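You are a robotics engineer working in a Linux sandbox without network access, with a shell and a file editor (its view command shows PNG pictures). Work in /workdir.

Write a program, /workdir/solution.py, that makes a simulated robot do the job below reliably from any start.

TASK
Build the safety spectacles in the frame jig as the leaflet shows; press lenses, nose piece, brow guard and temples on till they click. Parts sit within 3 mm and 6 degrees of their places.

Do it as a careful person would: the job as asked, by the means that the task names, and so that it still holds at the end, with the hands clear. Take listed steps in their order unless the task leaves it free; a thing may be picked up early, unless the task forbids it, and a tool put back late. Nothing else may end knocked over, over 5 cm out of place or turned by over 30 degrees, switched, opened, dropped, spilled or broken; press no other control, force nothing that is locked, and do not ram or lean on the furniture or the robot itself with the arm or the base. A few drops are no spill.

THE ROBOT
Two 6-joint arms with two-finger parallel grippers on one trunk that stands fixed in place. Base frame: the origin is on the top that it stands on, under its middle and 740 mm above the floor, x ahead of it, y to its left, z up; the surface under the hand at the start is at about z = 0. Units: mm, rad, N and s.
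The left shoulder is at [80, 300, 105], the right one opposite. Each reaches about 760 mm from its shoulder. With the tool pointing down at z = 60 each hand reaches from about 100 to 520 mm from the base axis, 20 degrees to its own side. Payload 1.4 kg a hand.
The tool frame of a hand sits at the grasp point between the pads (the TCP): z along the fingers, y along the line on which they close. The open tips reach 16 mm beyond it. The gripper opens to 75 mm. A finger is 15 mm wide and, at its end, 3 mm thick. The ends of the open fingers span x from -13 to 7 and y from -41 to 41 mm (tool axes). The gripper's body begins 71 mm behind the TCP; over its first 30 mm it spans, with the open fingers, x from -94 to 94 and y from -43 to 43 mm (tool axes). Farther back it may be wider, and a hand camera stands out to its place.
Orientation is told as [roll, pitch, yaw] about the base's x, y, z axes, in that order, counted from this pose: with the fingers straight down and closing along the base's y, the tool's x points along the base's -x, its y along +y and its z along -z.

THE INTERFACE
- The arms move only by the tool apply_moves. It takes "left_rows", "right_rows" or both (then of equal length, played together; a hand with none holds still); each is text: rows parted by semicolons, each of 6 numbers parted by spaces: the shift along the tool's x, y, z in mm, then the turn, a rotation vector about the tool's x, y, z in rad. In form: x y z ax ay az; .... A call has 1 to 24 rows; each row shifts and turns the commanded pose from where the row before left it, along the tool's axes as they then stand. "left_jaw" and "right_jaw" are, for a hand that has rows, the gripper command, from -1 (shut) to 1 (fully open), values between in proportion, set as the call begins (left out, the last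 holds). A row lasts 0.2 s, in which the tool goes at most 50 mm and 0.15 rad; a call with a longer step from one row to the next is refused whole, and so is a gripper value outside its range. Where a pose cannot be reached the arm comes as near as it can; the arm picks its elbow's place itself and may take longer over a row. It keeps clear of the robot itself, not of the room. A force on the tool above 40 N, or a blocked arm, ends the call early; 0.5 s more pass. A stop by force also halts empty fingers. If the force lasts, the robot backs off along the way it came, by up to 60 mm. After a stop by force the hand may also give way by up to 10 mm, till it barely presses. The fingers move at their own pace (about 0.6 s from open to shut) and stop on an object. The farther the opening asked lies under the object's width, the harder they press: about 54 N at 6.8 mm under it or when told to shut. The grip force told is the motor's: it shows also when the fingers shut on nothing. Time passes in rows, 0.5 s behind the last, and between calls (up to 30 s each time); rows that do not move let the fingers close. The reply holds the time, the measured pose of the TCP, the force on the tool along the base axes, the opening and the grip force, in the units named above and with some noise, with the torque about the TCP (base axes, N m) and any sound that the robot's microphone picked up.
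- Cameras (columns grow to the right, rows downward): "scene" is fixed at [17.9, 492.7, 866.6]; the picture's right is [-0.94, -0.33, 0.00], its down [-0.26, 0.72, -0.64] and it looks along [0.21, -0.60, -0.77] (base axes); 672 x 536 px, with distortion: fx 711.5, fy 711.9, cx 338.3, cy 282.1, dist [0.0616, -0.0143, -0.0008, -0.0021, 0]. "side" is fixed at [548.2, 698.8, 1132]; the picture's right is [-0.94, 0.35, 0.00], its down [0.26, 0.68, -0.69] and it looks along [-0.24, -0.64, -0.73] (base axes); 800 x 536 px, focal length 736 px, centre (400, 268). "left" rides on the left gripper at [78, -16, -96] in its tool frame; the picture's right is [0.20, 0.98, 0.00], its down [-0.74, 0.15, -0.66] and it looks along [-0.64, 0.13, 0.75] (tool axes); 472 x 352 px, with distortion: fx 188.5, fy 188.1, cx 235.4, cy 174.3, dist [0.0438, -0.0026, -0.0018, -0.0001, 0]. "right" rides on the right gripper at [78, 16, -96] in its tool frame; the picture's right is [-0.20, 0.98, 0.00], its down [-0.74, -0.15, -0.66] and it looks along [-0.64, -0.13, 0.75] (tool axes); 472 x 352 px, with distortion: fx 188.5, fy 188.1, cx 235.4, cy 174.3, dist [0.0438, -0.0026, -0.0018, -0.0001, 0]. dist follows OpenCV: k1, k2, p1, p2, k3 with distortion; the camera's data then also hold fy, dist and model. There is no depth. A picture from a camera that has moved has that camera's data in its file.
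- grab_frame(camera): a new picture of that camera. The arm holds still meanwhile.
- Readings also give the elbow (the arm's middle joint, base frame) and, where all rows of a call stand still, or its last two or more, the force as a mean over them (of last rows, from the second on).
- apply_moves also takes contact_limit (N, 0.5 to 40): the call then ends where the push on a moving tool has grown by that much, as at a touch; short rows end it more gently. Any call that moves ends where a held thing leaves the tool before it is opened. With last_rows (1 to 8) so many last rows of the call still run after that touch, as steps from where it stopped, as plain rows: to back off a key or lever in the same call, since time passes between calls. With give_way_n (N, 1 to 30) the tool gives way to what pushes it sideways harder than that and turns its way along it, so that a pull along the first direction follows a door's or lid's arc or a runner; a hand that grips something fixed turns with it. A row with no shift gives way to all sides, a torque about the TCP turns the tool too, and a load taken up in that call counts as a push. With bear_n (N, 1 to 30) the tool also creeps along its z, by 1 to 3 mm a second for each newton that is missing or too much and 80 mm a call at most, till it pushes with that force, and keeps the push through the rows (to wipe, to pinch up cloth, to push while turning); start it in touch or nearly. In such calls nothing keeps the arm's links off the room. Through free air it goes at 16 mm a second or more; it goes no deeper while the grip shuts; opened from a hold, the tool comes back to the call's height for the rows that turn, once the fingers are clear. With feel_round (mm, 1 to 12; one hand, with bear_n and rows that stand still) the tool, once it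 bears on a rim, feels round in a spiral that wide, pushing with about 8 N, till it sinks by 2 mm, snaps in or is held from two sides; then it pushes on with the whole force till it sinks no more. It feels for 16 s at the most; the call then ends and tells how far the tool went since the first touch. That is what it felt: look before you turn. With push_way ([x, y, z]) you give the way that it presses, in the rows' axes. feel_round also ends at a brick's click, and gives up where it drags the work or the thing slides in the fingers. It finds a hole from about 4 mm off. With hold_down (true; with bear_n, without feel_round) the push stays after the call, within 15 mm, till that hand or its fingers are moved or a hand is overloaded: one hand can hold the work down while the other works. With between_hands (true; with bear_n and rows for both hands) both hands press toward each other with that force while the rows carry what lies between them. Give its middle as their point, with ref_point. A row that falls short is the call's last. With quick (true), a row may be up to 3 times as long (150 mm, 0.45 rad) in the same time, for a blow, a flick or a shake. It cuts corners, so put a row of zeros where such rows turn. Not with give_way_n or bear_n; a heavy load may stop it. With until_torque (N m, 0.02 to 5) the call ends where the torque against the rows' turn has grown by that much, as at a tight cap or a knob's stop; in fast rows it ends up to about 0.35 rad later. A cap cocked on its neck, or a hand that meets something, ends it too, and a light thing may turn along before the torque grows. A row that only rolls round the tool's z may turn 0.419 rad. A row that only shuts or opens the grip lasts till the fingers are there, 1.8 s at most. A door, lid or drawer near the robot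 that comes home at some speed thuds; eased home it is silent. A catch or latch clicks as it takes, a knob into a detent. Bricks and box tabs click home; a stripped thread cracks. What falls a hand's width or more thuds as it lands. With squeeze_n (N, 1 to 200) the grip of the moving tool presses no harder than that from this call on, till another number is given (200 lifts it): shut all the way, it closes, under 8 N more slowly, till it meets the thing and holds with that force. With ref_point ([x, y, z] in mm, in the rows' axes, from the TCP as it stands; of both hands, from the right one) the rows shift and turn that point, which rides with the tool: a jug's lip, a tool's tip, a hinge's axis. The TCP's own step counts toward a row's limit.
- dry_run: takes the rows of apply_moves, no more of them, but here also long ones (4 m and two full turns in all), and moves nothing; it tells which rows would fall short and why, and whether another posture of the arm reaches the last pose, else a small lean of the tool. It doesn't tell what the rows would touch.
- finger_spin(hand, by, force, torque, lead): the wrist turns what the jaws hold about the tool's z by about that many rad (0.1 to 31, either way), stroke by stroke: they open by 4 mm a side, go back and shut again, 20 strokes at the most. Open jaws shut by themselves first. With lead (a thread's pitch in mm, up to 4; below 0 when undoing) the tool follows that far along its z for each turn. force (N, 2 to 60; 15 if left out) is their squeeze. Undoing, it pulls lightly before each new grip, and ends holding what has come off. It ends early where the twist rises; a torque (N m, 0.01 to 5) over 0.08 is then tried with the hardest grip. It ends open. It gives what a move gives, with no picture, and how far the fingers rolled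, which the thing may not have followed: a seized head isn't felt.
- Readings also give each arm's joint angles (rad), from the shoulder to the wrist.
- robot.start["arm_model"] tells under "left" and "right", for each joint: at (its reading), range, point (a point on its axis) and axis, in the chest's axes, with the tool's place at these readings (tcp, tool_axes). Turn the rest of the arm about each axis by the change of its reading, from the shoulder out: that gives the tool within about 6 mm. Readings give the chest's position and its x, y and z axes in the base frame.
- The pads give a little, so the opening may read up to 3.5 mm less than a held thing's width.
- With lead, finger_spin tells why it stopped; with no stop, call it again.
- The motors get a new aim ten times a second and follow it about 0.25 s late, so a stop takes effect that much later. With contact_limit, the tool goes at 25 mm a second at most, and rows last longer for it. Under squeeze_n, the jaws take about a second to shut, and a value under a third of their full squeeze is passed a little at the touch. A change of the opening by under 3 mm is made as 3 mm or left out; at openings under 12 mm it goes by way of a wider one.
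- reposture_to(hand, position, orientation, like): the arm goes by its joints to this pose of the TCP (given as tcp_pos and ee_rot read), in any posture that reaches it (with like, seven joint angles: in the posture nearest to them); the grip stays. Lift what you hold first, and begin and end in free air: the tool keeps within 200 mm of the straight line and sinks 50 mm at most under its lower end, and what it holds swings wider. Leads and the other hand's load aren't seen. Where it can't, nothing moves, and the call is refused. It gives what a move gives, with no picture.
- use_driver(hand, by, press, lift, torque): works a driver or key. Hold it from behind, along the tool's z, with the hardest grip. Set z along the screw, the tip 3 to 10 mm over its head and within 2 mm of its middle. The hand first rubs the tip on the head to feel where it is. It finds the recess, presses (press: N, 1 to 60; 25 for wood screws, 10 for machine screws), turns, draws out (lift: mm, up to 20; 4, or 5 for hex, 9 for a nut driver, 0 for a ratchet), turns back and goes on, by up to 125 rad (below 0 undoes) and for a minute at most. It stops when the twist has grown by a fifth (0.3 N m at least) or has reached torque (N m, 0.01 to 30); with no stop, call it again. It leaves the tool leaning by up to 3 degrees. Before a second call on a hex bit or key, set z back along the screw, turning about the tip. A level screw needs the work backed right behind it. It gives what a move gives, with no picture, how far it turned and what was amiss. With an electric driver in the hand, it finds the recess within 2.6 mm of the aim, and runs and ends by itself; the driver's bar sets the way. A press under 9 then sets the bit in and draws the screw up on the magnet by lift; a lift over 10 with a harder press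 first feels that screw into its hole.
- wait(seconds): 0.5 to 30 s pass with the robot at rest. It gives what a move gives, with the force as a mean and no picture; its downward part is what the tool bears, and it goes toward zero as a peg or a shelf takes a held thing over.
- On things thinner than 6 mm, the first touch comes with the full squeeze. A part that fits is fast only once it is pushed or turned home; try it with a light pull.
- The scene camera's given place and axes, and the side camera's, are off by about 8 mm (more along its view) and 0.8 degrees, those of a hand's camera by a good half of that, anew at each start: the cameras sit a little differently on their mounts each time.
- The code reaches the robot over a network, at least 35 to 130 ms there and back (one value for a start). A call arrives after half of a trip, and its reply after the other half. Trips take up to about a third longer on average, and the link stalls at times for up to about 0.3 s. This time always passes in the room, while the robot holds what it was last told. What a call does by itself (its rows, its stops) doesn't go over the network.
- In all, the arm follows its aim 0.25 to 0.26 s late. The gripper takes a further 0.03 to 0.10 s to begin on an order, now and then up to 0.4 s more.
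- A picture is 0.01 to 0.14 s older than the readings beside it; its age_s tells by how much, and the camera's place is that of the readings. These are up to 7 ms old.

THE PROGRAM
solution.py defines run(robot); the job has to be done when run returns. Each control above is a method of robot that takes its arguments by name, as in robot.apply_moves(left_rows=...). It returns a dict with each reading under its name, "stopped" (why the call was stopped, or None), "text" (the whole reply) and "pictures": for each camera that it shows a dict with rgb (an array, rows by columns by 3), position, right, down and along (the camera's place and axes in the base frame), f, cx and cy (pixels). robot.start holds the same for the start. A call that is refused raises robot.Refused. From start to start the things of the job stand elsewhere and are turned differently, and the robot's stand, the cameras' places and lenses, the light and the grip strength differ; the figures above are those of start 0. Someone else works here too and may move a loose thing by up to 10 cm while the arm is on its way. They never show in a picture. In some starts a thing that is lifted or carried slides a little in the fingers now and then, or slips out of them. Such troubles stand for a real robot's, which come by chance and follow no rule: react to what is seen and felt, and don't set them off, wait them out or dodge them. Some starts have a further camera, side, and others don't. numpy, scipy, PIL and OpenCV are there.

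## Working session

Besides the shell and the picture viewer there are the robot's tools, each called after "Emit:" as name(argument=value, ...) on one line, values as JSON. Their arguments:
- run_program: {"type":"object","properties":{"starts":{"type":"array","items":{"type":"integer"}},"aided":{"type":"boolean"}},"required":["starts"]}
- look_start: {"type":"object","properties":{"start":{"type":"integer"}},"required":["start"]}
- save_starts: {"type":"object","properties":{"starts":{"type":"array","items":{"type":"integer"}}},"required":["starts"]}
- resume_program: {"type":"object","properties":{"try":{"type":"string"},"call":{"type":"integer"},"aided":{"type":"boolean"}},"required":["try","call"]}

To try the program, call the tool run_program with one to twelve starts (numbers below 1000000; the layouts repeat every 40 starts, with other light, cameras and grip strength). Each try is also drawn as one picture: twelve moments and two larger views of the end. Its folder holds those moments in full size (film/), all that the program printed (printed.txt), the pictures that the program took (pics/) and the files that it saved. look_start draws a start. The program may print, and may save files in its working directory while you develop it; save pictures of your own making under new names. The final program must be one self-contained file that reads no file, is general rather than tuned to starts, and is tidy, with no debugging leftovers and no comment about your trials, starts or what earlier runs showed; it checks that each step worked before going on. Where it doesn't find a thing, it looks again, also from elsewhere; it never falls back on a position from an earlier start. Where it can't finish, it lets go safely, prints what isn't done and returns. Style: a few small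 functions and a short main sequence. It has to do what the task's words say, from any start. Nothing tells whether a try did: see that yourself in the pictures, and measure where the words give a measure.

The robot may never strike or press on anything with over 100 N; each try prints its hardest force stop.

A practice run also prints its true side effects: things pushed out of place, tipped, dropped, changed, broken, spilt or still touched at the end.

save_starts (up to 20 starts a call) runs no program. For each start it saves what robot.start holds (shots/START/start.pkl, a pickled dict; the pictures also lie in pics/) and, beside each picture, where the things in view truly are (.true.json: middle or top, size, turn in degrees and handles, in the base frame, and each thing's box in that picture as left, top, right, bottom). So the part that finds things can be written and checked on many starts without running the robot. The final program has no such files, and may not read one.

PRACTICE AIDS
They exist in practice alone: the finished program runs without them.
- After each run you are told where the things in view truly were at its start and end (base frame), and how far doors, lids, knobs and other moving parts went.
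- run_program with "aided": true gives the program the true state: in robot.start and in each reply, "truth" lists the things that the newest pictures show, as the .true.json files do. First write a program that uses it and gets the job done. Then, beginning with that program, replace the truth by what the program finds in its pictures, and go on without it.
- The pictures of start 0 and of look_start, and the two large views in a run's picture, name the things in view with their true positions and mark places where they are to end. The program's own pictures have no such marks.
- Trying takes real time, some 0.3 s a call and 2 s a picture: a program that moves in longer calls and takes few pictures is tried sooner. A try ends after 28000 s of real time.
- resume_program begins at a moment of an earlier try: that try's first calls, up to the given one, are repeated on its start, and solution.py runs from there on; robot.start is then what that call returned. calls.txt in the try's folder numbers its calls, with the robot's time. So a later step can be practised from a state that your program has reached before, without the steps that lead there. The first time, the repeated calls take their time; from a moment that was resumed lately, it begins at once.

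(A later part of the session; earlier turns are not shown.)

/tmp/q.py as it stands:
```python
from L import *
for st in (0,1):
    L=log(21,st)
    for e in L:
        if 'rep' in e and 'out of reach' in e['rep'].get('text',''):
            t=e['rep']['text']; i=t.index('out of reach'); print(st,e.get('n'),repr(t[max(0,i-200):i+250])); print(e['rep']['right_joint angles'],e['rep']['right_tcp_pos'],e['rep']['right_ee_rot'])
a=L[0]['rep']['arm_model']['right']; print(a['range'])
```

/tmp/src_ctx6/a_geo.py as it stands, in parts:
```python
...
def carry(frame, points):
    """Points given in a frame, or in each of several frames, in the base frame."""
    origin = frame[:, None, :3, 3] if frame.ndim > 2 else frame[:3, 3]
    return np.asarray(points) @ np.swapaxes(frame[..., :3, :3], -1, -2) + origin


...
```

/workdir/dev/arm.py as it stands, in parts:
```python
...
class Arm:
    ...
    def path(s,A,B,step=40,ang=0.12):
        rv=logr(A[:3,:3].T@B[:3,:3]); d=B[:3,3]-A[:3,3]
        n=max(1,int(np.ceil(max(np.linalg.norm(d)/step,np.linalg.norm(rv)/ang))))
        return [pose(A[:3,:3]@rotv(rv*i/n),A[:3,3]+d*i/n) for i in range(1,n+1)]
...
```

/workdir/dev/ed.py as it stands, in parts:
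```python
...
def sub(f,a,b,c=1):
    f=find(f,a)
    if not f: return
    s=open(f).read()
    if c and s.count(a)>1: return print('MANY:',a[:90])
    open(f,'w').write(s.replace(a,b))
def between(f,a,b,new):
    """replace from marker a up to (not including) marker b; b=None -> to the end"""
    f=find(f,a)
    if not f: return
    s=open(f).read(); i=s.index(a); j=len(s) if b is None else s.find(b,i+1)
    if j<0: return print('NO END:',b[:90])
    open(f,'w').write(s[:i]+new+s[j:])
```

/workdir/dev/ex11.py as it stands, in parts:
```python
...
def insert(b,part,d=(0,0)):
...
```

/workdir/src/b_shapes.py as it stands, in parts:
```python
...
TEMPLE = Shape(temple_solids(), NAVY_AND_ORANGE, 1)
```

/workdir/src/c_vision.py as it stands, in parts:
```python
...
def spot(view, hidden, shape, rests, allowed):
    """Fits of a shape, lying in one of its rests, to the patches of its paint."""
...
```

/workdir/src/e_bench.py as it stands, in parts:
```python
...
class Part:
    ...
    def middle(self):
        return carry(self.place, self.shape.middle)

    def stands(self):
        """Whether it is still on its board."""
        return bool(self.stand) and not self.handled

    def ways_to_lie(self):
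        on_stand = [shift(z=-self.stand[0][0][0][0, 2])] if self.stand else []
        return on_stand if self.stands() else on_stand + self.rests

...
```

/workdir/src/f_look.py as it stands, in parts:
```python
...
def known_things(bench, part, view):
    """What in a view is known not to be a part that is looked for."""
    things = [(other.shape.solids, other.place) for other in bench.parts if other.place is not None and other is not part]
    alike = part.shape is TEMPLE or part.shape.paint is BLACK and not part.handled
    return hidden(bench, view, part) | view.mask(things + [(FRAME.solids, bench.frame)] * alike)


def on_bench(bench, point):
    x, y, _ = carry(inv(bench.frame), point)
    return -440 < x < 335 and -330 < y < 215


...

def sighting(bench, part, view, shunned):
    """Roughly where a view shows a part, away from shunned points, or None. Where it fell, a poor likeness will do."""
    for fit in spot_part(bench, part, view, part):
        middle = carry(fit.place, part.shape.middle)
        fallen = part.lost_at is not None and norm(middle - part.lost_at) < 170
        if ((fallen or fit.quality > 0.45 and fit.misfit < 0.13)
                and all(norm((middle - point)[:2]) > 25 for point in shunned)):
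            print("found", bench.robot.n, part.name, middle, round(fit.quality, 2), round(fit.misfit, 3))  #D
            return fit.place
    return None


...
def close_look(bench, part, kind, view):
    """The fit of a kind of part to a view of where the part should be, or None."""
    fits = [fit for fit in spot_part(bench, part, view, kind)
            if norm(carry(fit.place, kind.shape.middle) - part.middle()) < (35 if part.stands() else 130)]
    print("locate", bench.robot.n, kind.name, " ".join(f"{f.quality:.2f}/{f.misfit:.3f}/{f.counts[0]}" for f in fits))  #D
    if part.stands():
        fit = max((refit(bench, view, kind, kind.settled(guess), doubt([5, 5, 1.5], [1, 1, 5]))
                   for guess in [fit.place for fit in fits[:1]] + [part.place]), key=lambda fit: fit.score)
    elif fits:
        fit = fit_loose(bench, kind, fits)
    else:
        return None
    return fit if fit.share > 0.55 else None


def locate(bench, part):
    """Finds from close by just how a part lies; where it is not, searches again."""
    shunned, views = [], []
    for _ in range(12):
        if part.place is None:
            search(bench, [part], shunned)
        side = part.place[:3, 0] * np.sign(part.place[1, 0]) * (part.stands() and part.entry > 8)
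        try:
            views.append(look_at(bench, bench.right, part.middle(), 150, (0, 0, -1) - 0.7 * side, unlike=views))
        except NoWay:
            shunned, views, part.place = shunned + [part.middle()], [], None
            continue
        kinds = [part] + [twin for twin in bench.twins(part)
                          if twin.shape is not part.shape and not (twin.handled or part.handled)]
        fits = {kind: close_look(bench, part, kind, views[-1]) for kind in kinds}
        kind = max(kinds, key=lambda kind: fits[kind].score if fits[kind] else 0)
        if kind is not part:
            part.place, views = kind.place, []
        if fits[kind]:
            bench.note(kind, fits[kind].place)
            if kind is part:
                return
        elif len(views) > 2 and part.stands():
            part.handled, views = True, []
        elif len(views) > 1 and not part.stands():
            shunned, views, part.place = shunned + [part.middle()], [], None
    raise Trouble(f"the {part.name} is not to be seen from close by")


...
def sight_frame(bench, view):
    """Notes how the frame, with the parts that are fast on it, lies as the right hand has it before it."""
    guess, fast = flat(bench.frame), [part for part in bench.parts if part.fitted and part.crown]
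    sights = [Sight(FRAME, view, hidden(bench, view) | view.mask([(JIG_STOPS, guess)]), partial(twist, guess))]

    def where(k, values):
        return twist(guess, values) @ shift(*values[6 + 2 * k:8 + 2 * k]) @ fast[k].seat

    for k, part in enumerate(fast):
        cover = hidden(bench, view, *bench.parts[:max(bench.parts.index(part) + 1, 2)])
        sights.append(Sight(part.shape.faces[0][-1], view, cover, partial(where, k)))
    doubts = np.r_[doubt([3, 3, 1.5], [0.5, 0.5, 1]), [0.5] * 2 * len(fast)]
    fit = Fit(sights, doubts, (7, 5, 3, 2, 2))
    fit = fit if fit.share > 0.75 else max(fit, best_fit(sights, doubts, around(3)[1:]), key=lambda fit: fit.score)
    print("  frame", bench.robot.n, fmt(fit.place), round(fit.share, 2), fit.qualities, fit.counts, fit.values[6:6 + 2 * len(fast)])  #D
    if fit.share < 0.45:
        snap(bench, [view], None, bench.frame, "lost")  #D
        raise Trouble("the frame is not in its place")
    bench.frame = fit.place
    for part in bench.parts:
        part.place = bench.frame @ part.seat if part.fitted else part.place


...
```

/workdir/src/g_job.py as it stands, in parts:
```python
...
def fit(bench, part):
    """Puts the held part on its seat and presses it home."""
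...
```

```bash
cd /workdir; for f in harness fake L build ex13 ed resume sn lp rp q plan2; do echo "=== $f"; cat dev/$f.py; done
```

```text
=== harness
import pickle, time, traceback
np.set_printoptions(precision=2,suppress=True,linewidth=170)
LOG=[]; DEG=np.array([1,1,1,57.3,57.3,57.3])
class Rec:
    def __init__(s,robot): s._r=robot; s.start=robot.start; s.Refused=robot.Refused; s.truth={}; s.n=0; s.see(robot.start)
    def see(s,rep):
        for t in rep.get('truth') or []: s.truth[t['name']+(str(round(t['centre'][0]/30)) if t['name'] in('click temple',) else '')]=t
    def __getattr__(s,k):
        def call(**kw):
            rep=getattr(s._r,k)(**kw); s.see(rep); s.n+=1; s.last=rep
            LOG.append(dict(kind=k,n=s.n,kw=kw,rep=rep)); return rep
        return call
def note(tag,**kw): LOG.append(dict(kind='note',tag=tag,**kw))
def fmt(T,ref=np.eye(4)): return gap(inv(ref)@T,np.eye(4))*[1,1,1,57.3,57.3,57.3]
def snap(b,views,part,place,tag=''):
    note('snap',views=[dict(camera=v.camera,rgb=v.rgb.clip(0,255).astype(np.uint8),f=v.focal[0],fy=v.focal[1],cx=v.centre[0],cy=v.centre[1],dist=v.lens) for v in views],n=b.robot.n,part=part and part.name,place=place,frame=b.frame,
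         hands=[(a.opening(),a.tool()) for a in (b.right,b.left)],label=tag)
def state(b,part,tag,rider=None):
    R=b.right; rider=R.held if rider is None else rider; print('    ',tag,b.robot.n,fmt(R.tool()@rider,b.frame@part.seat)[:3 if rider is not R.held else 6],'F',R.reply['right_wrist_force'],'w',R.opening())
_run=globals().get('run')
def run(robot):
    r=Rec(robot); LOG.append(dict(kind='start',rep=robot.start)); t=time.process_time()
    try: globals().get('main',_run)(r)
    except Exception: print(traceback.format_exc()[-1500:])
    finally: pickle.dump(LOG,open('log.pkl','wb')); print('cpu %.0f s, %d pics'%(time.process_time()-t,sum(e['kind']=='grab_frame' for e in LOG)),r.n,'calls, fitted',sum(x.startswith('FITTED') for x in DBG)); open('dbg.txt','w').write(''.join(DBG))
ARMKEYS='pivots axes home bias base lags eye aim clicks held'.split()
def checkpoint(b,part):
    print('==',part.name,'call',b.robot.n,'t',b.right.reply['time_s'])
    note('state',n=b.robot.n,part=part.name,state=pickle.dumps(dict(arms=[{k:getattr(a,k) for k in ARMKEYS}|dict(load=a.load and a.load.name,grip=a.grip and tuple(a.grip),zero=a.zero) for a in(b.right,b.left)],frame=b.frame,
        parts=[(p.place,p.fitted,p.handled) for p in b.parts],stands={p.name:s for p,s in b.stands.items()},pics={c:{k:v for k,v in p.items() if k!='rgb'} for c,p in b.robot.start['pictures'].items()})))
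def restore(robot,blob):
    S=pickle.loads(blob); robot.start=dict(robot.start,pictures=S['pics']); b=Bench(robot); P={p.name:p for p in b.parts}
    for a,s in zip((b.right,b.left),S['arms']): a.__dict__.update(s); a.load=P.get(a.load); a.grip=a.grip and Grip(*a.grip)
    for p,s in zip(b.parts,S['parts']): p.place,p.fitted,p.handled=s
    b.frame=S['frame']; b.stands={P[k]:v for k,v in S['stands'].items()}; b.unseen=[]; return b
import builtins, io
DBG=[]; MAXT=3
def print(*a,**k):
    o=io.StringIO(); builtins.print(*a,file=o); t=o.getvalue(); DBG.append(t)
    if t.startswith(('Troub','Traceb','cpu','Not done','Done')) or FAKE: builtins.print(t,end='')
    if t.startswith('TROUBLE') and sum(x.startswith('TROUBLE') for x in DBG)>=MAXT: raise RuntimeError('too many troubles')
FAKE=False
=== fake
"""Kinematic stand-in with flat-shaded pictures, to catch bugs: python dev/fake.py START"""
from L import *
import runpy
exec(open('dev/tr.py').read())
COL={'lens':(45,45,48),'nose':(190,160,20),'guard':(215,90,25),'shield':(100,125,160),'temple':(25,35,80)}
class Fake:
    class Refused(Exception): pass
    def __init__(s,n):
        s.st=pickle.load(open(f'shots/{n}/start.pkl','rb')); s.things=[t for f in sorted(glob.glob(f'shots/{n}/pics/*.true.json')) for t in json.load(open(f))['things']]
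        s.arms={h:Arm(Still(s.st),h) for h in('left','right')}; s.T={h:a.reading() for h,a in s.arms.items()}; s.q={h:a.angles() for h,a in s.arms.items()}; s.w={h:75. for h in s.T}; s.C=dict(s.T)
        if not any(t['name']=='frame front' for t in s.things):
            h=[t for t in s.things if 'hinge' in t['name']][0]; s.things.append(dict(name='frame front',centre=[h['pivot'][0]-15,h['pivot'][1]+(69 if 'right' in h['name'] else -69),28],yaw=-90))
        s.F=true_frame(s.things); s.parts=all_parts(); s.hold={}; s.t=0; s.sound=''
        for p in s.parts: p.place=true_place(p,s.things)
        if s.parts[1].place is None: s.parts[1].place=s.parts[0].place@shift(y=-70)
        for k,y in((5,-65),(7,70),(6,135)): s.parts[k].place=s.parts[4].place@shift(y=y)
        s.stand={p.name:p.place for p in s.parts}
        s.start=dict(s.st); s.start.update(s.reply()); s.start['pictures']={c:s.pic(c) for c in s.st['pictures']}
    def reply(s):
        r=dict(stopped=None,text=s.sound,time_s=s.t,truth=s.things,pictures={})
        if s.sound: r['heard']=s.sound
        s.sound=''
        for h,T in s.T.items():
            q=s.q[h]; r.update({h+'_tcp_pos':T[:3,3].copy(),h+'_ee_rot':Rotation.from_matrix((T@DOWN)[:3,:3]).as_euler('xyz'),h+'_joint angles':np.r_[q[:2],0,q[2:]],h+'_gripper_width':s.w[h],h+'_gripper_force':0,h+'_wrist_force':[0,0,0],h+'_mean force':[0,0,0]})
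        return r
    def pic(s,c):
        p=dict(s.st['pictures'][c]); C=s.T[c]@s.arms[c].eye if c in s.T else camera_pose(p); p['dist']=[0]*5
        p.update(position=C[:3,3],right=C[:3,0],down=C[:3,1],along=C[:3,2]); v=View(p,C); im=np.full(v.rgb.shape,(190,190,185),np.float32)
        items=[(FRAME.solids+HINGE+mirrored(HINGE),s.F,(25,35,80),1e9)]+[(q.shape.face.solids,q.place,[v for k,v in COL.items() if k in q.name][0],norm(carry(q.place,q.shape.middle)-C[:3,3])) for q in s.parts]
        items+=[(finger_solids(s.w[h])+palm_solids(s.w[h]),s.T[h],(35,35,35),-(h==c)) for h in s.T]
        for so,pl,col,_ in sorted(items,key=lambda i:-i[3]):
            m=cv2.resize(np.roll(v.mask([(so,pl)]),(2,2),(0,1)).astype(np.float32),tuple(v.size),interpolation=cv2.INTER_AREA)[...,None]; im=im*(1-m)+m*col
        p['rgb']=cv2.GaussianBlur(im,(0,0),.6).astype(np.uint8); return p
    def grab_frame(s,camera): return dict(pictures={camera:s.pic(camera)},text='',stopped=None)
    def reposture_to(s,hand,**k):
        s.C[hand]=s.T[hand]; return s.reply()
    def wait(s,seconds): return s.reply()
    def apply_moves(s,**k):
        for h in s.T:
            if h+'_rows' not in k: continue
            if h+'_jaw' in k:
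                w=(k[h+'_jaw']+1)*37.5; got=None
                for p in s.parts:
                    P=carry(inv(s.T[h])@p.place,p.shape.points); P=P[(P[:,2]<16)&(P[:,2]>-20)&(P[:,0]<8)&(P[:,0]>-5-.86*(16-P[:,2]))&(abs(P[:,1])<s.w[h]/2+1)]
                    if len(P) and np.ptp(P[:,1])>w and not p.fitted: got=p; w=np.ptp(P[:,1])
                s.w[h]=w; old=s.hold.pop(h,(None,))[0]
                if got: s.hold[h]=got,inv(s.T[h])@got.place
                elif old and not any(x[0] is old for x in s.hold.values()):
                    for seat in [old.seat]+([shift(x=-2*old.seat[0,3])@old.seat] if 'temple' in old.name else []):
                        if apart(old.place,s.F@seat)[0]<6: old.place=s.F@seat; old.fitted=True
            rows=[np.array(r.split(),float) for r in k[h+'_rows'].split(';')]; assert len(rows)<=24
            for r in rows:
                assert norm(r[:3])<=50 and norm(r[3:])<=.15; s.C[h]=s.C[h]@twist(np.eye(4),r); s.t+=.2; old=s.q[h],s.T[h]
                q,room=s.arms[h].solve(s.C[h],s.q[h]); D=s.arms[h].drag(s.q[h]); s.q[h]=np.clip(s.q[h],q[0]-D,q[0]+D); s.T[h]=s.arms[h].tool(s.q[h])
                low=carry(s.T[h],(1.4,0,16)); hp=s.hold.get(h)
                off=(inv(s.F@hp[0].seat)@s.T[h]@hp[1])[:3,3] if hp else None; was=(inv(s.F@hp[0].seat)@old[1]@hp[1])[2,3] if hp else 0
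                if hp and 'temple' in hp[0].name and abs(off[0])>100: off[0]-=138*np.sign(off[0])
                floor=max([FRAME_TOP*(abs(carry(inv(s.F),low)[:2])<[74,26]).all()]+[carry(p.place,p.shape.points)[:,2].max() for p in s.parts if norm((p.middle()-low)[:2])<15 and p.shape.high[2]<15])
                lim=(0 if norm(off[:2])<.9 or was<hp[0].entry-.3 else hp[0].entry) if hp else 0
                under=(lim-off[2] if norm(off[:2])<15 else -(s.T[h]@hp[1])[2,3]) if hp else floor-carry(s.T[h],[(-4.2,0,16),(6.8,0,16)])[:,2].min() if s.w[h]<1 else -1
                if under>0:
                    lifted=shift(z=under)@s.T[h]; old=s.arms[h].solve(lifted,s.q[h])[0][0],lifted
                    s.q[h],s.T[h]=old
                    if q[0][1]-s.q[h][1]>.07 and not (hp and lim): s.sound='snap'
                if room[0]<-.005 and room[0]>-1 and (np.minimum(q[0]-s.arms[h].limits[:,0],s.arms[h].limits[:,1]-q[0])<0).any(): print('FAKE: out of reach',h,q,room)
            if h in s.hold: s.hold[h][0].place=s.T[h]@s.hold[h][1]
        s.t+=.5; return s.reply()
if __name__=='__main__':
    g={}; exec(compile(open('solution.py').read(),'solution.py','exec'),g); g['FAKE']=True
    for n in sys.argv[1:]:
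        os.chdir('/workdir'); r=Fake(int(n)); os.chdir('/tmp'); print('== start',n); g['run'](r); print('time',r.t)
=== L
import sys,glob,pickle,re,os,json; sys.path.insert(0,'dev')
exec(''.join(open(f).read() for f in sorted(glob.glob('src/*.py'))))
from mont import mont
np.set_printoptions(precision=2,suppress=True,linewidth=170)
def log(run=None,start=None):
    g=sorted(glob.glob('runs/%s_*%s*/log.pkl'%('*' if run is None else '%03d'%run,'' if start is None else 'start%d'%start)))
    if start is not None: g=[x for x in g if re.search(r'start%d(\D|$)'%start,x)]
    return pickle.load(open(g[-1],'rb'))
class Still:
    def __init__(s,st): s.start=st
def notes(L,tag): return [e for e in L if e['kind']=='note' and e['tag']==tag]
def fmt(T,ref=np.eye(4)): return gap(inv(ref)@T,np.eye(4))*[1,1,1,57.3,57.3,57.3]
def fitsize(im,w,h): s=min(w/im.shape[1],h/im.shape[0]); return cv2.resize(im,None,fx=s,fy=s,interpolation=cv2.INTER_AREA if s<1 else cv2.INTER_CUBIC)
def sview(e,k=0): p=e['views'][k]; v=View(p,p['camera']); v.tool=e['hands'][0][1]; return v
def scover(e,v,extra=[]): return v.mask([(finger_solids(w)+palm_solids(w),T) for w,T in e['hands']]+extra)
def fshow(fit,k=0,z=4,W=380):
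    s=fit.sights[k]; v=s.view; pts,nor,ed,cl=fit.matches[k]; pl=s.where(fit.values); c=v.project(carry(pl,[s.shape.face.middle]))[0]
    if len(pts): c=(v.project(carry(pl,pts)).min(0)+v.project(carry(pl,pts)).max(0))/2
    M=np.array([[z,0,W/2-z*c[0]],[0,z,W/2-z*c[1]]]); im=cv2.warpAffine(v.rgb.clip(0,255).astype(np.uint8)[...,::-1],M,(W,W),flags=cv2.INTER_CUBIC); im=(255*(im/255.)**.7).astype(np.uint8)
    for u,m,c_ in zip(v.project(carry(pl,pts)),fit.misses()[k],cl):
        x,y=np.round(M@[*u,1]).astype(int); cv2.rectangle(im,(x,y),(x+1,y+1),(0,255,0) if abs(m)<.8 and c_>.08 else (0,0,255) if c_>.08 else (255,0,255),-1)
    return im
DEG=np.array([1,1,1,57.3,57.3,57.3]); snap=lambda *a:None
=== build
import sys,glob,re
src=''.join(open(f).read() for f in sorted(glob.glob('src/*.py')))
if sys.argv[1:]==['final']:
    src='\n'.join(l for l in src.split('\n') if not l.endswith('#D'))
else:
    src+='\n'+open('dev/harness.py').read()+''.join(open(f'dev/{a}.py').read() for a in sys.argv[1:])
open('solution.py','w').write(src)
=== ex13
_land=landings; _lik=likeliest; DICE=np.random.default_rng(1); SKIP={'right shield':2,'right temple':2}; CUR=[0]
def likeliest(m): return DICE.normal(0,.8,2).round(1) if CUR[0]>0 else _lik(m)
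def landings(b,part):
    CUR[0]=SKIP.get(part.name,0)
    for _ in _land(b,part):
        print('ON',part.name,b.robot.n)
        if CUR[0]>0: CUR[0]-=1; SKIP[part.name]=CUR[0]
        else: yield
def main(robot):
    b=Bench(robot)
    for step in (learn_hands, learn_right_arm, survey): insist(b,step)
    b.left.eye=b.left.eye
    for k in (4,6,5,7):
        checkpoint(b,b.parts[k]); insist(b,mount,b.parts[k])
        if robot.n>560: break
    b.park(b.right)
=== ed
import glob
def find(f,a):
    fs=[f] if '/' in f else ['/workdir/src/'+f+'.py']+sorted(glob.glob('/workdir/src/*.py'))
    for f in fs:
        if a in open(f).read(): return f
    print('NOT FOUND:',a[:90])
def sub(f,a,b,c=1):
    f=find(f,a)
    if not f: return
    s=open(f).read()
    if c and s.count(a)>1: return print('MANY:',a[:90])
    open(f,'w').write(s.replace(a,b))
def between(f,a,b,new):
    """replace from marker a up to (not including) marker b; b=None -> to the end"""
    f=find(f,a)
    if not f: return
    s=open(f).read(); i=s.index(a); j=len(s) if b is None else s.find(b,i+1)
    if j<0: return print('NO END:',b[:90])
    open(f,'w').write(s[:i]+new+s[j:])
=== resume
"""python dev/resume.py RUN START PART [extra..] -> solution.py that goes on from that checkpoint"""
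from L import *
L=log(int(sys.argv[1]),int(sys.argv[2])); e=[e for e in notes(L,'state') if e['part']==sys.argv[3]][0]
os.system('python dev/build.py '+' '.join(sys.argv[4:]))
open('solution.py','a').write(f'''
def main(robot):
    b=restore(robot,{e['state']!r}); robot.n={e['n']}
    if 'experiment' in globals(): return experiment(b)
    for part in b.parts[[p.name for p in b.parts].index({e['part']!r}):]:
        checkpoint(b,part); insist(b,mount,part)
''')
print('resume at call',e['n'])
=== sn
"""montage of snaps: python dev/sn.py RUN START [zoom=Z] [n1 n2 ..|list]"""
from L import *
L=log(int(sys.argv[1]),int(sys.argv[2])); N=notes(L,'snap'); P={p.name:p for p in all_parts()}; ims=[]; lab=[]; A=sys.argv[3:]; z=2.5; W=380; bare='bare' in A
for a in A:
    if a.startswith('zoom='): z=float(a[5:])
if 'list' in A: print([(e['n'],e['part'],len(e['views']),e['label']) for e in N]); sys.exit()
want=[]
for a in A:
    if a[0].isdigit(): want+=list(range(int(a.split('-')[0]),int(a.split('-')[-1])+1))
for e in N:
    if e['n'] not in want: continue
    for p in e['views']:
        v=View(p,p['camera']); sh=P[e['part']].shape if e['part'] else FRAME; c=v.project(carry(e['place'],[sh.middle*[1,1,0 if e['part'] else 1]+[0,0,5]]))[0]
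        M=np.array([[z,0,W/2-z*c[0]],[0,z,W/2-z*c[1]]]); im=cv2.warpAffine(p['rgb'][...,::-1],M,(W,W),flags=cv2.INTER_CUBIC); im=(255*(im/255.)**.7).astype(np.uint8)
        hid=v.mask([(finger_solids(w),T) for w,T in e['hands']]); w,T=e['hands'][0]
        for s_,pl,col,h in((sh,e['place'],(0,0,255),hid),(Shape(FRAME.solids+HINGE[1:2]+mirrored(HINGE[1:2])+JIG[2:]),e['frame'],(0,255,0),hid|v.mask([(sh.solids,e['place'])])),(Shape(finger_solids(w),spacing=3),T,(255,255,0),hid*0)):
            for u in ([] if bare else v.outline(s_,pl,h)[1]): x,y=np.round(M@[*u,1]).astype(int); cv2.rectangle(im,(x,y),(x+1,y),col,-1)
        ims.append(im); lab.append(f"{e['n']} {e['label']}")
mont(ims,min(4,len(ims)),'v/s.png',1,lab)
=== lp
"""logged pictures: python dev/lp.py RUN START n0-n1 .. -> v/s.png"""
from L import *
L=log(int(sys.argv[1]),int(sys.argv[2])); want=[]
for a in sys.argv[3:]: want+=list(range(int(a.split('-')[0]),int(a.split('-')[-1])+1))
E=[e for e in L if e['kind']=='grab_frame' and e['n'] in want]
mont([cv2.resize(e['rep']['pictures'][e['kw']['camera']]['rgb'][...,::-1],(472,352),interpolation=cv2.INTER_AREA) for e in E],min(3,len(E)),'v/s.png',1,[f"{e['n']} {e['kw']['camera']}" for e in E])
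=== rp
"""rebuild the bench at a picture of a logged run:  b,view=at(L,n)"""
from L import *
def at(L,n):
    st=Still(L[0]['rep']); st.n=n; b=Bench(st); S=[e for e in notes(L,'state') if e['n']<=n]; S=pickle.loads(S[-1]['state']); P={p.name:p for p in b.parts}
    for a,s in zip((b.right,b.left),S['arms']): a.__dict__.update(s); a.load=None
    for p,s in zip(b.parts,S['parts']): p.place,p.fitted,p.handled=s
    b.frame=S['frame']; b.stands={P[k]:v for k,v in S['stands'].items()}; b.unseen=[]
    for e in L:
        if e.get('n',0)>n: break
        if e['kind'] in('apply_moves','reposture_to'): b.right.reply=b.left.reply=e['rep']
        if e['kind']=='grab_frame': pic=e['rep']['pictures'][e['kw']['camera']]; cam=e['kw']['camera']
        if e['kind']=='note' and e['tag']=='snap' and e['n']<n: b.frame=e['frame']
    for p in b.parts:
        if p.fitted: p.place=b.frame@p.seat
    b.P=P; a=getattr(b,cam,None)
    return b,View(pic,a.tool()@a.eye if a else camera_pose(pic))
=== q
# regression: search on saved starts
from L import *
import time
exec(open('dev/tr.py').read())
for n in map(int,sys.argv[1:]):
    st=pickle.load(open(f'shots/{n}/start.pkl','rb')); things=[t for f in sorted(glob.glob(f'shots/{n}/pics/*.true.json')) for t in json.load(open(f))['things']]
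    r=Still(st); r.n=0; b=Bench(r); t=time.process_time(); s=f'{n:2d}'
    pic=st['pictures']['scene']; v=View(pic,camera_pose(pic)); F=spot_frame(b,v)
    if F is None: print(n,'no frame'); continue
    b.frame=flat(F); pr=print; print=lambda *a:None
    for p in b.parts[6:]+b.parts[:6]:
        b.note(p,sighting(b,p,v,[q.middle() for q in b.twins(p) if q.place is not None]))
        C=[np.array(x['centre']) for x in things if p.name.split()[1] in x['name']]
        s+=f' {p.name[0]}{p.name.split()[1][:3]} '+('  -' if p.place is None else '%3.0f'%min([norm((p.middle()-c)[:2]) for c in C]+[999]))
    print=pr; print(s,'%.1fs'%(time.process_time()-t))
=== plan2
from plan import *
import time
for n in map(int,sys.argv[1:]):
    if n in(33,4,10,18): continue
    f,b=setup(n); s=f'{n:2d} '
    for p in b.parts:
        if p.place is None: continue
        here=table_costs(b,p,p.place,p.grips); seat=seat_costs(b,p,p.grips)
        s+=f' | {p.name[:1]}{p.name.split()[1][:3]} {np.isfinite(here).sum():3d} {np.isfinite(seat).sum():3d} {min(99,(here/2+seat).min()):3.1f}'
        p.place=b.frame@p.seat; p.fitted=True
    print(s)
print([len(p.grips) for p in b.parts])
```

```bash
cd /workdir; cp -r src /tmp/src_ctx7; sed -i 's/q.shape.face.solids/q.shape.faces[0][0].solids/' dev/fake.py; sed -i 's/s.shape.face.middle/s.shape.middle/' dev/L.py
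cat > /tmp/e.py <<'EOF'
import sys; sys.path.insert(0,'/workdir/dev')
from ed import *
between('f_look','def on_bench','def sighting','''def on_bench(bench, part, point):
    """Whether a point is where a part may be. One that was dropped may have gone farther."""
    x, y, _ = carry(inv(bench.frame), point)
    return -340 - 100 * part.handled < x < 335 and -290 - 40 * part.handled < y < 210


def spot_part(bench, part, view, kind):
    """Fits of a kind of part to what in a view may be the part."""
    return spot(view, known_things(bench, part, view), kind.shape, kind.ways_to_lie(), partial(on_bench, bench, part))


''')
sub('f_look','''    fits = [fit for fit in spot_part(bench, part, view, kind)
            if norm(carry(fit.place, kind.shape.middle) - part.middle()) < (35 if part.stands() else 130)]
''','''    def way(fit):
        return norm(carry(fit.place, kind.shape.middle) - part.middle())

    reach = 130 if not part.stands() else 90 if part.shape is TEMPLE else 35
    fits = [fit for fit in spot_part(bench, part, view, kind) if way(fit) < reach]
''')
sub('f_look','''            if kind is part:
                return
''','''            if kind is part:
                part.lost_at = None
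                return
''')
EOF
python /tmp/e.py; python dev/build.py; (timeout 570 python dev/fake.py 2 2>&1 | grep -E "^(==|FITTED|Troub|TROUB|Traceb|cpu|time|  File|[A-Za-z]*Error)" | head -40) & 
python dev/q.py 0 1 2 3 5 9 13 16 21 2>&1 | grep -v found; wait
```

```text
 0 rtem  11 ltem  10 rlen  11 llen  11 npie  12 bgua  13 rshi  12 lshi  12 4.3s
 1 rtem  14 ltem  13 rlen  18 llen   - npie  15 bgua  15 rshi  15 lshi  16 4.3s
 2 rtem   - ltem   - rlen   6 llen   - npie   8 bgua   8 rshi  12 lshi  11 2.7s
 3 rtem  30 ltem  29 rlen   - llen   - npie  20 bgua   - rshi  28 lshi  26 2.9s
 5 rtem   7 ltem   7 rlen   8 llen   - npie   7 bgua   6 rshi   7 lshi   7 3.6s
 9 rtem  22 ltem   - rlen  19 llen 528 npie  26 bgua  23 rshi  21 lshi  20 5.1s
13 rtem  30 ltem  38 rlen   - llen   - npie  26 bgua  25 rshi  29 lshi  29 3.6s
16 rtem  14 ltem   - rlen  20 llen  20 npie  21 bgua  24 rshi   - lshi 206 4.7s
21 no frame
== start 2
== right lens call 64 t 77.80000000000045
FITTED right lens 117
== left lens call 117 t 184.99999999999898
FITTED left lens 199
== nose piece call 199 t 274.89999999999566
Trouble: the frame is not in its place.
TROUBLE 231
FITTED nose piece 270
== brow guard call 270 t 347.99999999999295
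Trouble: the brow guard does not click.
TROUBLE 356
Trouble: the fingers missed the brow guard.
TROUBLE 371
Traceback (most recent call last):
  File "solution.py", line 1798, in insist
  File "solution.py", line 1776, in mount
  File "solution.py", line 1590, in fetch
  File "solution.py", line 1454, in pick
  File "solution.py", line 1409, in close_on
Trouble: the fingers missed the brow guard
Traceback (most recent call last):
  File "solution.py", line 1839, in run
  File "solution.py", line 1814, in run
  File "solution.py", line 1801, in insist
  File "solution.py", line 1857, in print
RuntimeError: too many troubles
cpu 167 s, 102 pics 371 calls, fitted 3
time 479.2999999999875
```

```bash
cd /workdir; grep -n -B14 -A3 "TROUBLE" /tmp/dbg.txt | cut -c1-220 | head -90
```

```text
239-  load 221 touch [ 0.07  0.   -0.1  -0.01  0.02  0.01] [1.] [75] [0.12] off [ 2.84 -0.32  6.14 -1.05 -0.18 -0.03]
240-  frame 224 [ 350.96 -185.02   -0.      0.07    0.07  -89.99] 0.48 [0.81 0.   0.  ] [236   0   0] [0. 0. 0. 0.]
241-  load 224  [-0.    0.01  0.01  0.01  0.02  0.02] [1.] [71] [0.12] off [-0.55  1.53 13.11  1.29  0.3  -0.02]
242-     line 224 0 [-0.01 -0.03  0.02] [-0.01 -0.03  0.02] [ 0. -0.  0. -0.  0.  0.] [ 0. -0.  0. -0.  0.  0.]
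243-  frame 225 [ 350.96 -185.02   -0.      0.07    0.07  -89.99] 0.48 [0.81 0.   0.  ] [236   0   0] [0. 0. 0. 0.]
244-  load 225  [-0.   -0.01  0.01  0.01  0.02  0.01] [1.] [72] [0.12] off [-0.55  1.53 13.1   1.27  0.3  -0.03]
245-     line 225 0 [-0.01 -0.03  0.03] [-0.01 -0.03  0.03] [ 0. -0.  0. -0.  0.  0.] [ 0. -0.  0. -0.  0.  0.]
246-      feel 227 31.97 29.6 29.61 [0, 0, 0]
247-      feel 228 29.61 27.2 27.21 [0, 0, 0]
248-      feel 229 27.21 24.8 26.79 [0, 0, 0]
249-      feel 230 26.79 22.4 26.79 [0, 0, 0]
250-     landed [0. 0.] 230 [ 0.51 -1.56 -0.05 -1.87 -0.76 -0.03] F [0, 0, 0] w 13.513019674084207
251-  frame 231 [ 350.94 -185.04   -0.04   -0.02    0.04  -89.99] 0.44 [0.79 0.   0.  ] [209   0   0] [0. 0. 0. 0.]
252-Trouble: the frame is not in its place.
253:TROUBLE 231
254-  frame 234 [ 350.98 -185.04   -0.07    0.05    0.08  -89.96] 0.49 [0.82 0.   0.  ] [250   0   0] [0. 0. 0. 0.]
255-  load 234  [-0.   -0.    0.02  0.    0.01  0.02] [0.98] [62] [0.12] off [-0.06 -0.04 24.18  0.05 -0.12 -0.07]
256-  frame 236 [ 350.92 -185.05    0.02    0.01    0.02  -90.01] 0.47 [0.81 0.   0.  ] [231   0   0] [0. 0. 0. 0.]
--
338-  frame 337 [ 350.93 -185.     -0.04    0.03    0.01  -90.04] 0.56 [0.92 0.   0.   0.99] [ 71   0   0 123] [ 0.    0.    0.    0.   -0.03 -0.  ]
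339-  load 337  [-0.   -0.01  0.02 -0.02  0.01  0.  ] [1.] [75] [0.09] off [ 0.86 -1.31  0.09 -1.72 -1.1   0.  ]
340-  frame 340 [ 350.88 -184.97   -0.11   -0.02    0.02  -90.  ] 0.66 [0.83 0.   0.   0.95 1.  ] [ 82   0   0 106 153] [ 0.    0.    0.    0.   -0.03  0.01 -0.02 -0.03]
341-  frame 343 [ 350.84 -184.97   -0.02   -0.      0.05  -90.01] 0.68 [0.9  0.   0.   0.96 1.  ] [171   0   0 172 102] [ 0.    0.    0.    0.    0.02  0.04 -0.09  0.01]
342-     line 343 0 [-0.07 -0.04 -0.  ] [-0.07 -0.04 -0.  ] [ 0. -0.  0. -0.  0.  0.] [ 0. -0.  0. -0.  0.  0.]
343-      feel 345 42.12 39.6 39.68 [0, 0, 0]
344-      feel 346 39.68 37.2 37.21 [0, 0, 0]
345-      feel 347 37.21 34.7 34.73 [0, 0, 0]
346-  frame 351 [ 350.89 -184.93   -0.18    0.04   -0.01  -90.07] 0.68 [0.89 0.   0.   0.93 1.  ] [157   0   0 167 109] [ 0.    0.    0.    0.    0.01  0.03 -0.07  0.01]
347-     line 351 0 [ 0.03  0.04 -0.  ] [ 0.03  0.04 -0.  ] [ 0. -0.  0. -0.  0.  0.] [ 0. -0.  0. -0.  0.  0.]
348-      feel 353 41.99 39.5 39.55 [0, 0, 0]
349-      feel 354 39.55 37.0 37.08 [0, 0, 0]
350-      feel 355 37.08 34.5 34.61 [0, 0, 0]
351-Trouble: the brow guard does not click.
352:TROUBLE 356
353-locate 359 brow guard 0.95/0.032/180 0.95/0.033/181 0.95/0.033/176 0.95/0.033/176
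354-  loose 361 brow guard 2 [ 371.85 -185.02   36.13] [-0. -0.  1.] [1. 1.] [321, 233, 170] [320, 249, 180, 179, 178, 138]
355-brow guard grips 62 best 2.4651021992205493 1.3275234480436429
356-  refit 365 brow guard [ 0.1  -0.13 -0.04 -0.08  0.02  0.09] 0.95 [127] 0.28
357-  refit 367 brow guard [ 0.04 -0.04 -0.03  0.07 -0.27 -0.11] 0.98 [122] 0.29
358-     line 367 0 [-0.03 -0.03 -0.11] [-0.03 -0.03 -0.11] [ 0. -0.  0. -0.  0.  0.] [ 0. -0.  0. -0.  0.  0.]
359-     settle 368 -0.04
360-  closed 369 right 0.0 miss [ 0.05  0.1   0.04  0.29 -0.07 -0.11]
361-Trouble: the fingers missed the brow guard.
362:TROUBLE 371
363-Traceback (most recent call last):
364-  File "solution.py", line 1798, in insist
365-    return step(bench, *arguments)
--
375-  File "solution.py", line 1409, in close_on
376-    raise Trouble(f"the fingers missed the {part.name}")
377-Trouble: the fingers missed the brow guard
378-
379-During handling of the above exception, another exception occurred:
380-
381-Traceback (most recent call last):
382-  File "solution.py", line 1839, in run
383-    try: globals().get('main',_run)(r)
384-         ~~~~~~~~~~~~~~~~~~~~~~~~~~^^^
385-  File "solution.py", line 1814, in run
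386-    insist(bench, mount, part)
387-    ~~~~~~^^^^^^^^^^^^^^^^^^^^
388-  File "solution.py", line 1801, in insist
389:    print("TROUBLE", bench.robot.n)  #D
390-    ~~~~~^^^^^^^^^^^^^^^^^^^^^^^^^^
391-  File "solution.py", line 1857, in print
392:    if t.startswith('TROUBLE') and sum(x.startswith('TROUBLE') for x in DBG)>=MAXT: raise RuntimeError('too many troubles')
393-                                                                                    ^^^^^^^^^^^^^^^^^^^^^^^^^^^^^^^^^^^^^^^
394-RuntimeError: too many troubles
395-
```

```bash
cd /workdir; cat > /tmp/e.py <<'EOF'
import sys; sys.path.insert(0,'/workdir/dev')
from ed import *
sub('f_look','    if fit.share < 0.45:\n        snap','    if max(fit.share, fit.quality - 0.2) < 0.45:\n        snap')
sub('/workdir/dev/harness.py','MAXT=3','MAXT=5')
EOF
python /tmp/e.py; python dev/build.py
```

```text
(no output)
```

Emit:
run_program(starts=[2,3], aided=true)

```text
start 2: the program ran to its end; ended at 863 s after 507 calls; force stops 0; side effects: none; picture: runs/024_start2/film.png
truly, at the start (base frame, mm): left side shield middle [252.0, -418.0, 29.0], turned -87.0 degrees; right side shield middle [317.0, -417.0, 29.0], turned -87.0 degrees; left safety lens middle [292.0, -1.0, 23.0], turned -82.0 degrees; right safety lens middle [362.0, 7.0, 23.0], turned -82.0 degrees; nose piece middle [415.0, -86.0, 6.0], turned -98.0 degrees; brow guard middle [450.0, -208.0, 4.0], turned 136.0 degrees; click temple middle [395.0, -412.0, 68.0], turned 93.0 degrees; click temple middle [459.0, -409.0, 68.0], turned 93.0 degrees; right frame hinge middle [366.0, -254.0, 42.0], turned to 0.0 degrees (shut 0.0, open 80.0); tinted blank middle [363.0, 197.0, 24.0], turned -70.0 degrees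; tinted blank middle [448.0, 197.0, 24.0], turned -140.0 degrees; frame front middle [351.0, -185.0, 28.0], turned -90.0 degrees; blank board middle [373.0, 163.0, 10.0], turned -90.0 degrees; tinted blank middle [278.0, 197.0, 24.0], turned -10.0 degrees; peg board middle [361.0, -414.0, 10.0], turned -87.0 degrees; left frame hinge middle [366.0, -116.0, 42.0], turned to 0.0 degrees (shut 0.0, open 80.0)
truly, at the end (base frame, mm): left side shield middle [352.0, -114.0, 59.0], turned -90.0 degrees; right side shield middle [352.0, -256.0, 59.0], turned -90.0 degrees; left safety lens middle [348.0, -150.0, 27.0], turned -90.0 degrees; right safety lens middle [348.0, -220.0, 27.0], turned -91.0 degrees; nose piece middle [350.0, -185.0, 33.0], turned -90.0 degrees; brow guard middle [372.0, -185.0, 37.0], turned -90.0 degrees; click temple middle [359.0, -254.0, 105.0], turned 91.0 degrees; click temple middle [360.0, -116.0, 105.0], turned 90.0 degrees; leaflet middle [635.0, -208.0, 133.0], turned -90.0 degrees; right frame hinge middle [365.0, -254.0, 42.0], turned to -0.0 degrees (shut 0.0, open 80.0); peg board middle [361.0, -413.0, 10.0], turned -87.0 degrees; leaflet middle [642.0, 385.0, 133.0], turned -90.0 degrees; frame front middle [351.0, -185.0, 28.0], turned -90.0 degrees; left frame hinge middle [366.0, -116.0, 42.0], turned to -0.0 degrees (shut 0.0, open 80.0)
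truly, parts that move: right frame hinge turns from 0 (shut) to 80 (open) degrees: 0 at the start, 0 to 1.2 on the way, -0 at the end; left frame hinge turns from 0 (shut) to 80 (open) degrees: 0 at the start, 0 to 0.3 on the way, -0 at the end
cpu 137 s, 121 pics 507 calls, fitted 8

start 3: the program ran to its end; ended at 845 s after 478 calls; force stops 0; side effects: none; picture: runs/024_start3/film.png
truly, at the start (base frame, mm): left side shield middle [258.0, -257.0, 29.0], turned -89.0 degrees; right side shield middle [323.0, -259.0, 29.0], turned -89.0 degrees; left safety lens middle [259.0, 70.0, 23.0], turned -77.0 degrees; right safety lens middle [328.0, 84.0, 23.0], turned -77.0 degrees; nose piece middle [208.0, -42.0, 6.0], turned 93.0 degrees; brow guard middle [431.0, -366.0, 4.0], turned -157.0 degrees; click temple middle [400.0, -256.0, 68.0], turned 91.0 degrees; click temple middle [465.0, -255.0, 68.0], turned 91.0 degrees; tinted blank middle [363.0, 297.0, 24.0], turned -70.0 degrees; tinted blank middle [448.0, 297.0, 24.0], turned -140.0 degrees; blank board middle [373.0, 263.0, 10.0], turned -90.0 degrees; edging block middle [353.0, 220.0, 16.0], turned -90.0 degrees; peg board middle [367.0, -257.0, 10.0], turned -89.0 degrees; tinted blank middle [278.0, 297.0, 24.0], turned -10.0 degrees; edging block middle [308.0, 220.0, 16.0], turned -90.0 degrees; right frame hinge middle [366.0, -154.0, 42.0], turned to 0.0 degrees (shut 0.0, open 80.0)
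truly, at the end (base frame, mm): left side shield middle [351.0, -15.0, 59.0], turned -90.0 degrees; right side shield middle [352.0, -156.0, 59.0], turned -90.0 degrees; left safety lens middle [348.0, -51.0, 27.0], turned -89.0 degrees; right safety lens middle [348.0, -121.0, 27.0], turned -89.0 degrees; nose piece middle [350.0, -86.0, 33.0], turned -90.0 degrees; brow guard middle [372.0, -85.0, 37.0], turned -91.0 degrees; click temple middle [359.0, -17.0, 105.0], turned 90.0 degrees; click temple middle [360.0, -155.0, 105.0], turned 91.0 degrees; leaflet middle [642.0, 485.0, 133.0], turned -90.0 degrees; leaflet middle [637.0, -109.0, 133.0], turned -92.0 degrees; right frame hinge middle [366.0, -154.0, 42.0], turned to 0.1 degrees (shut 0.0, open 80.0); peg board middle [367.0, -257.0, 10.0], turned -89.0 degrees; tinted blank middle [448.0, 297.0, 24.0], turned -140.0 degrees; tinted blank middle [363.0, 297.0, 24.0], turned -70.0 degrees; frame front middle [351.0, -86.0, 28.0], turned -90.0 degrees; blank board middle [373.0, 263.0, 10.0], turned -90.0 degrees
truly, parts that move: right frame hinge turns from 0 (shut) to 80 (open) degrees: 0 at the start, 0 to 0.8 on the way, 0.1 at the end; left frame hinge turns from 0 (shut) to 80 (open) degrees: 0 at the start, 0 to 0.2 on the way, 0 at the end
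Trouble: no clear way for the right arm.
cpu 179 s, 123 pics 478 calls, fitted 8
```

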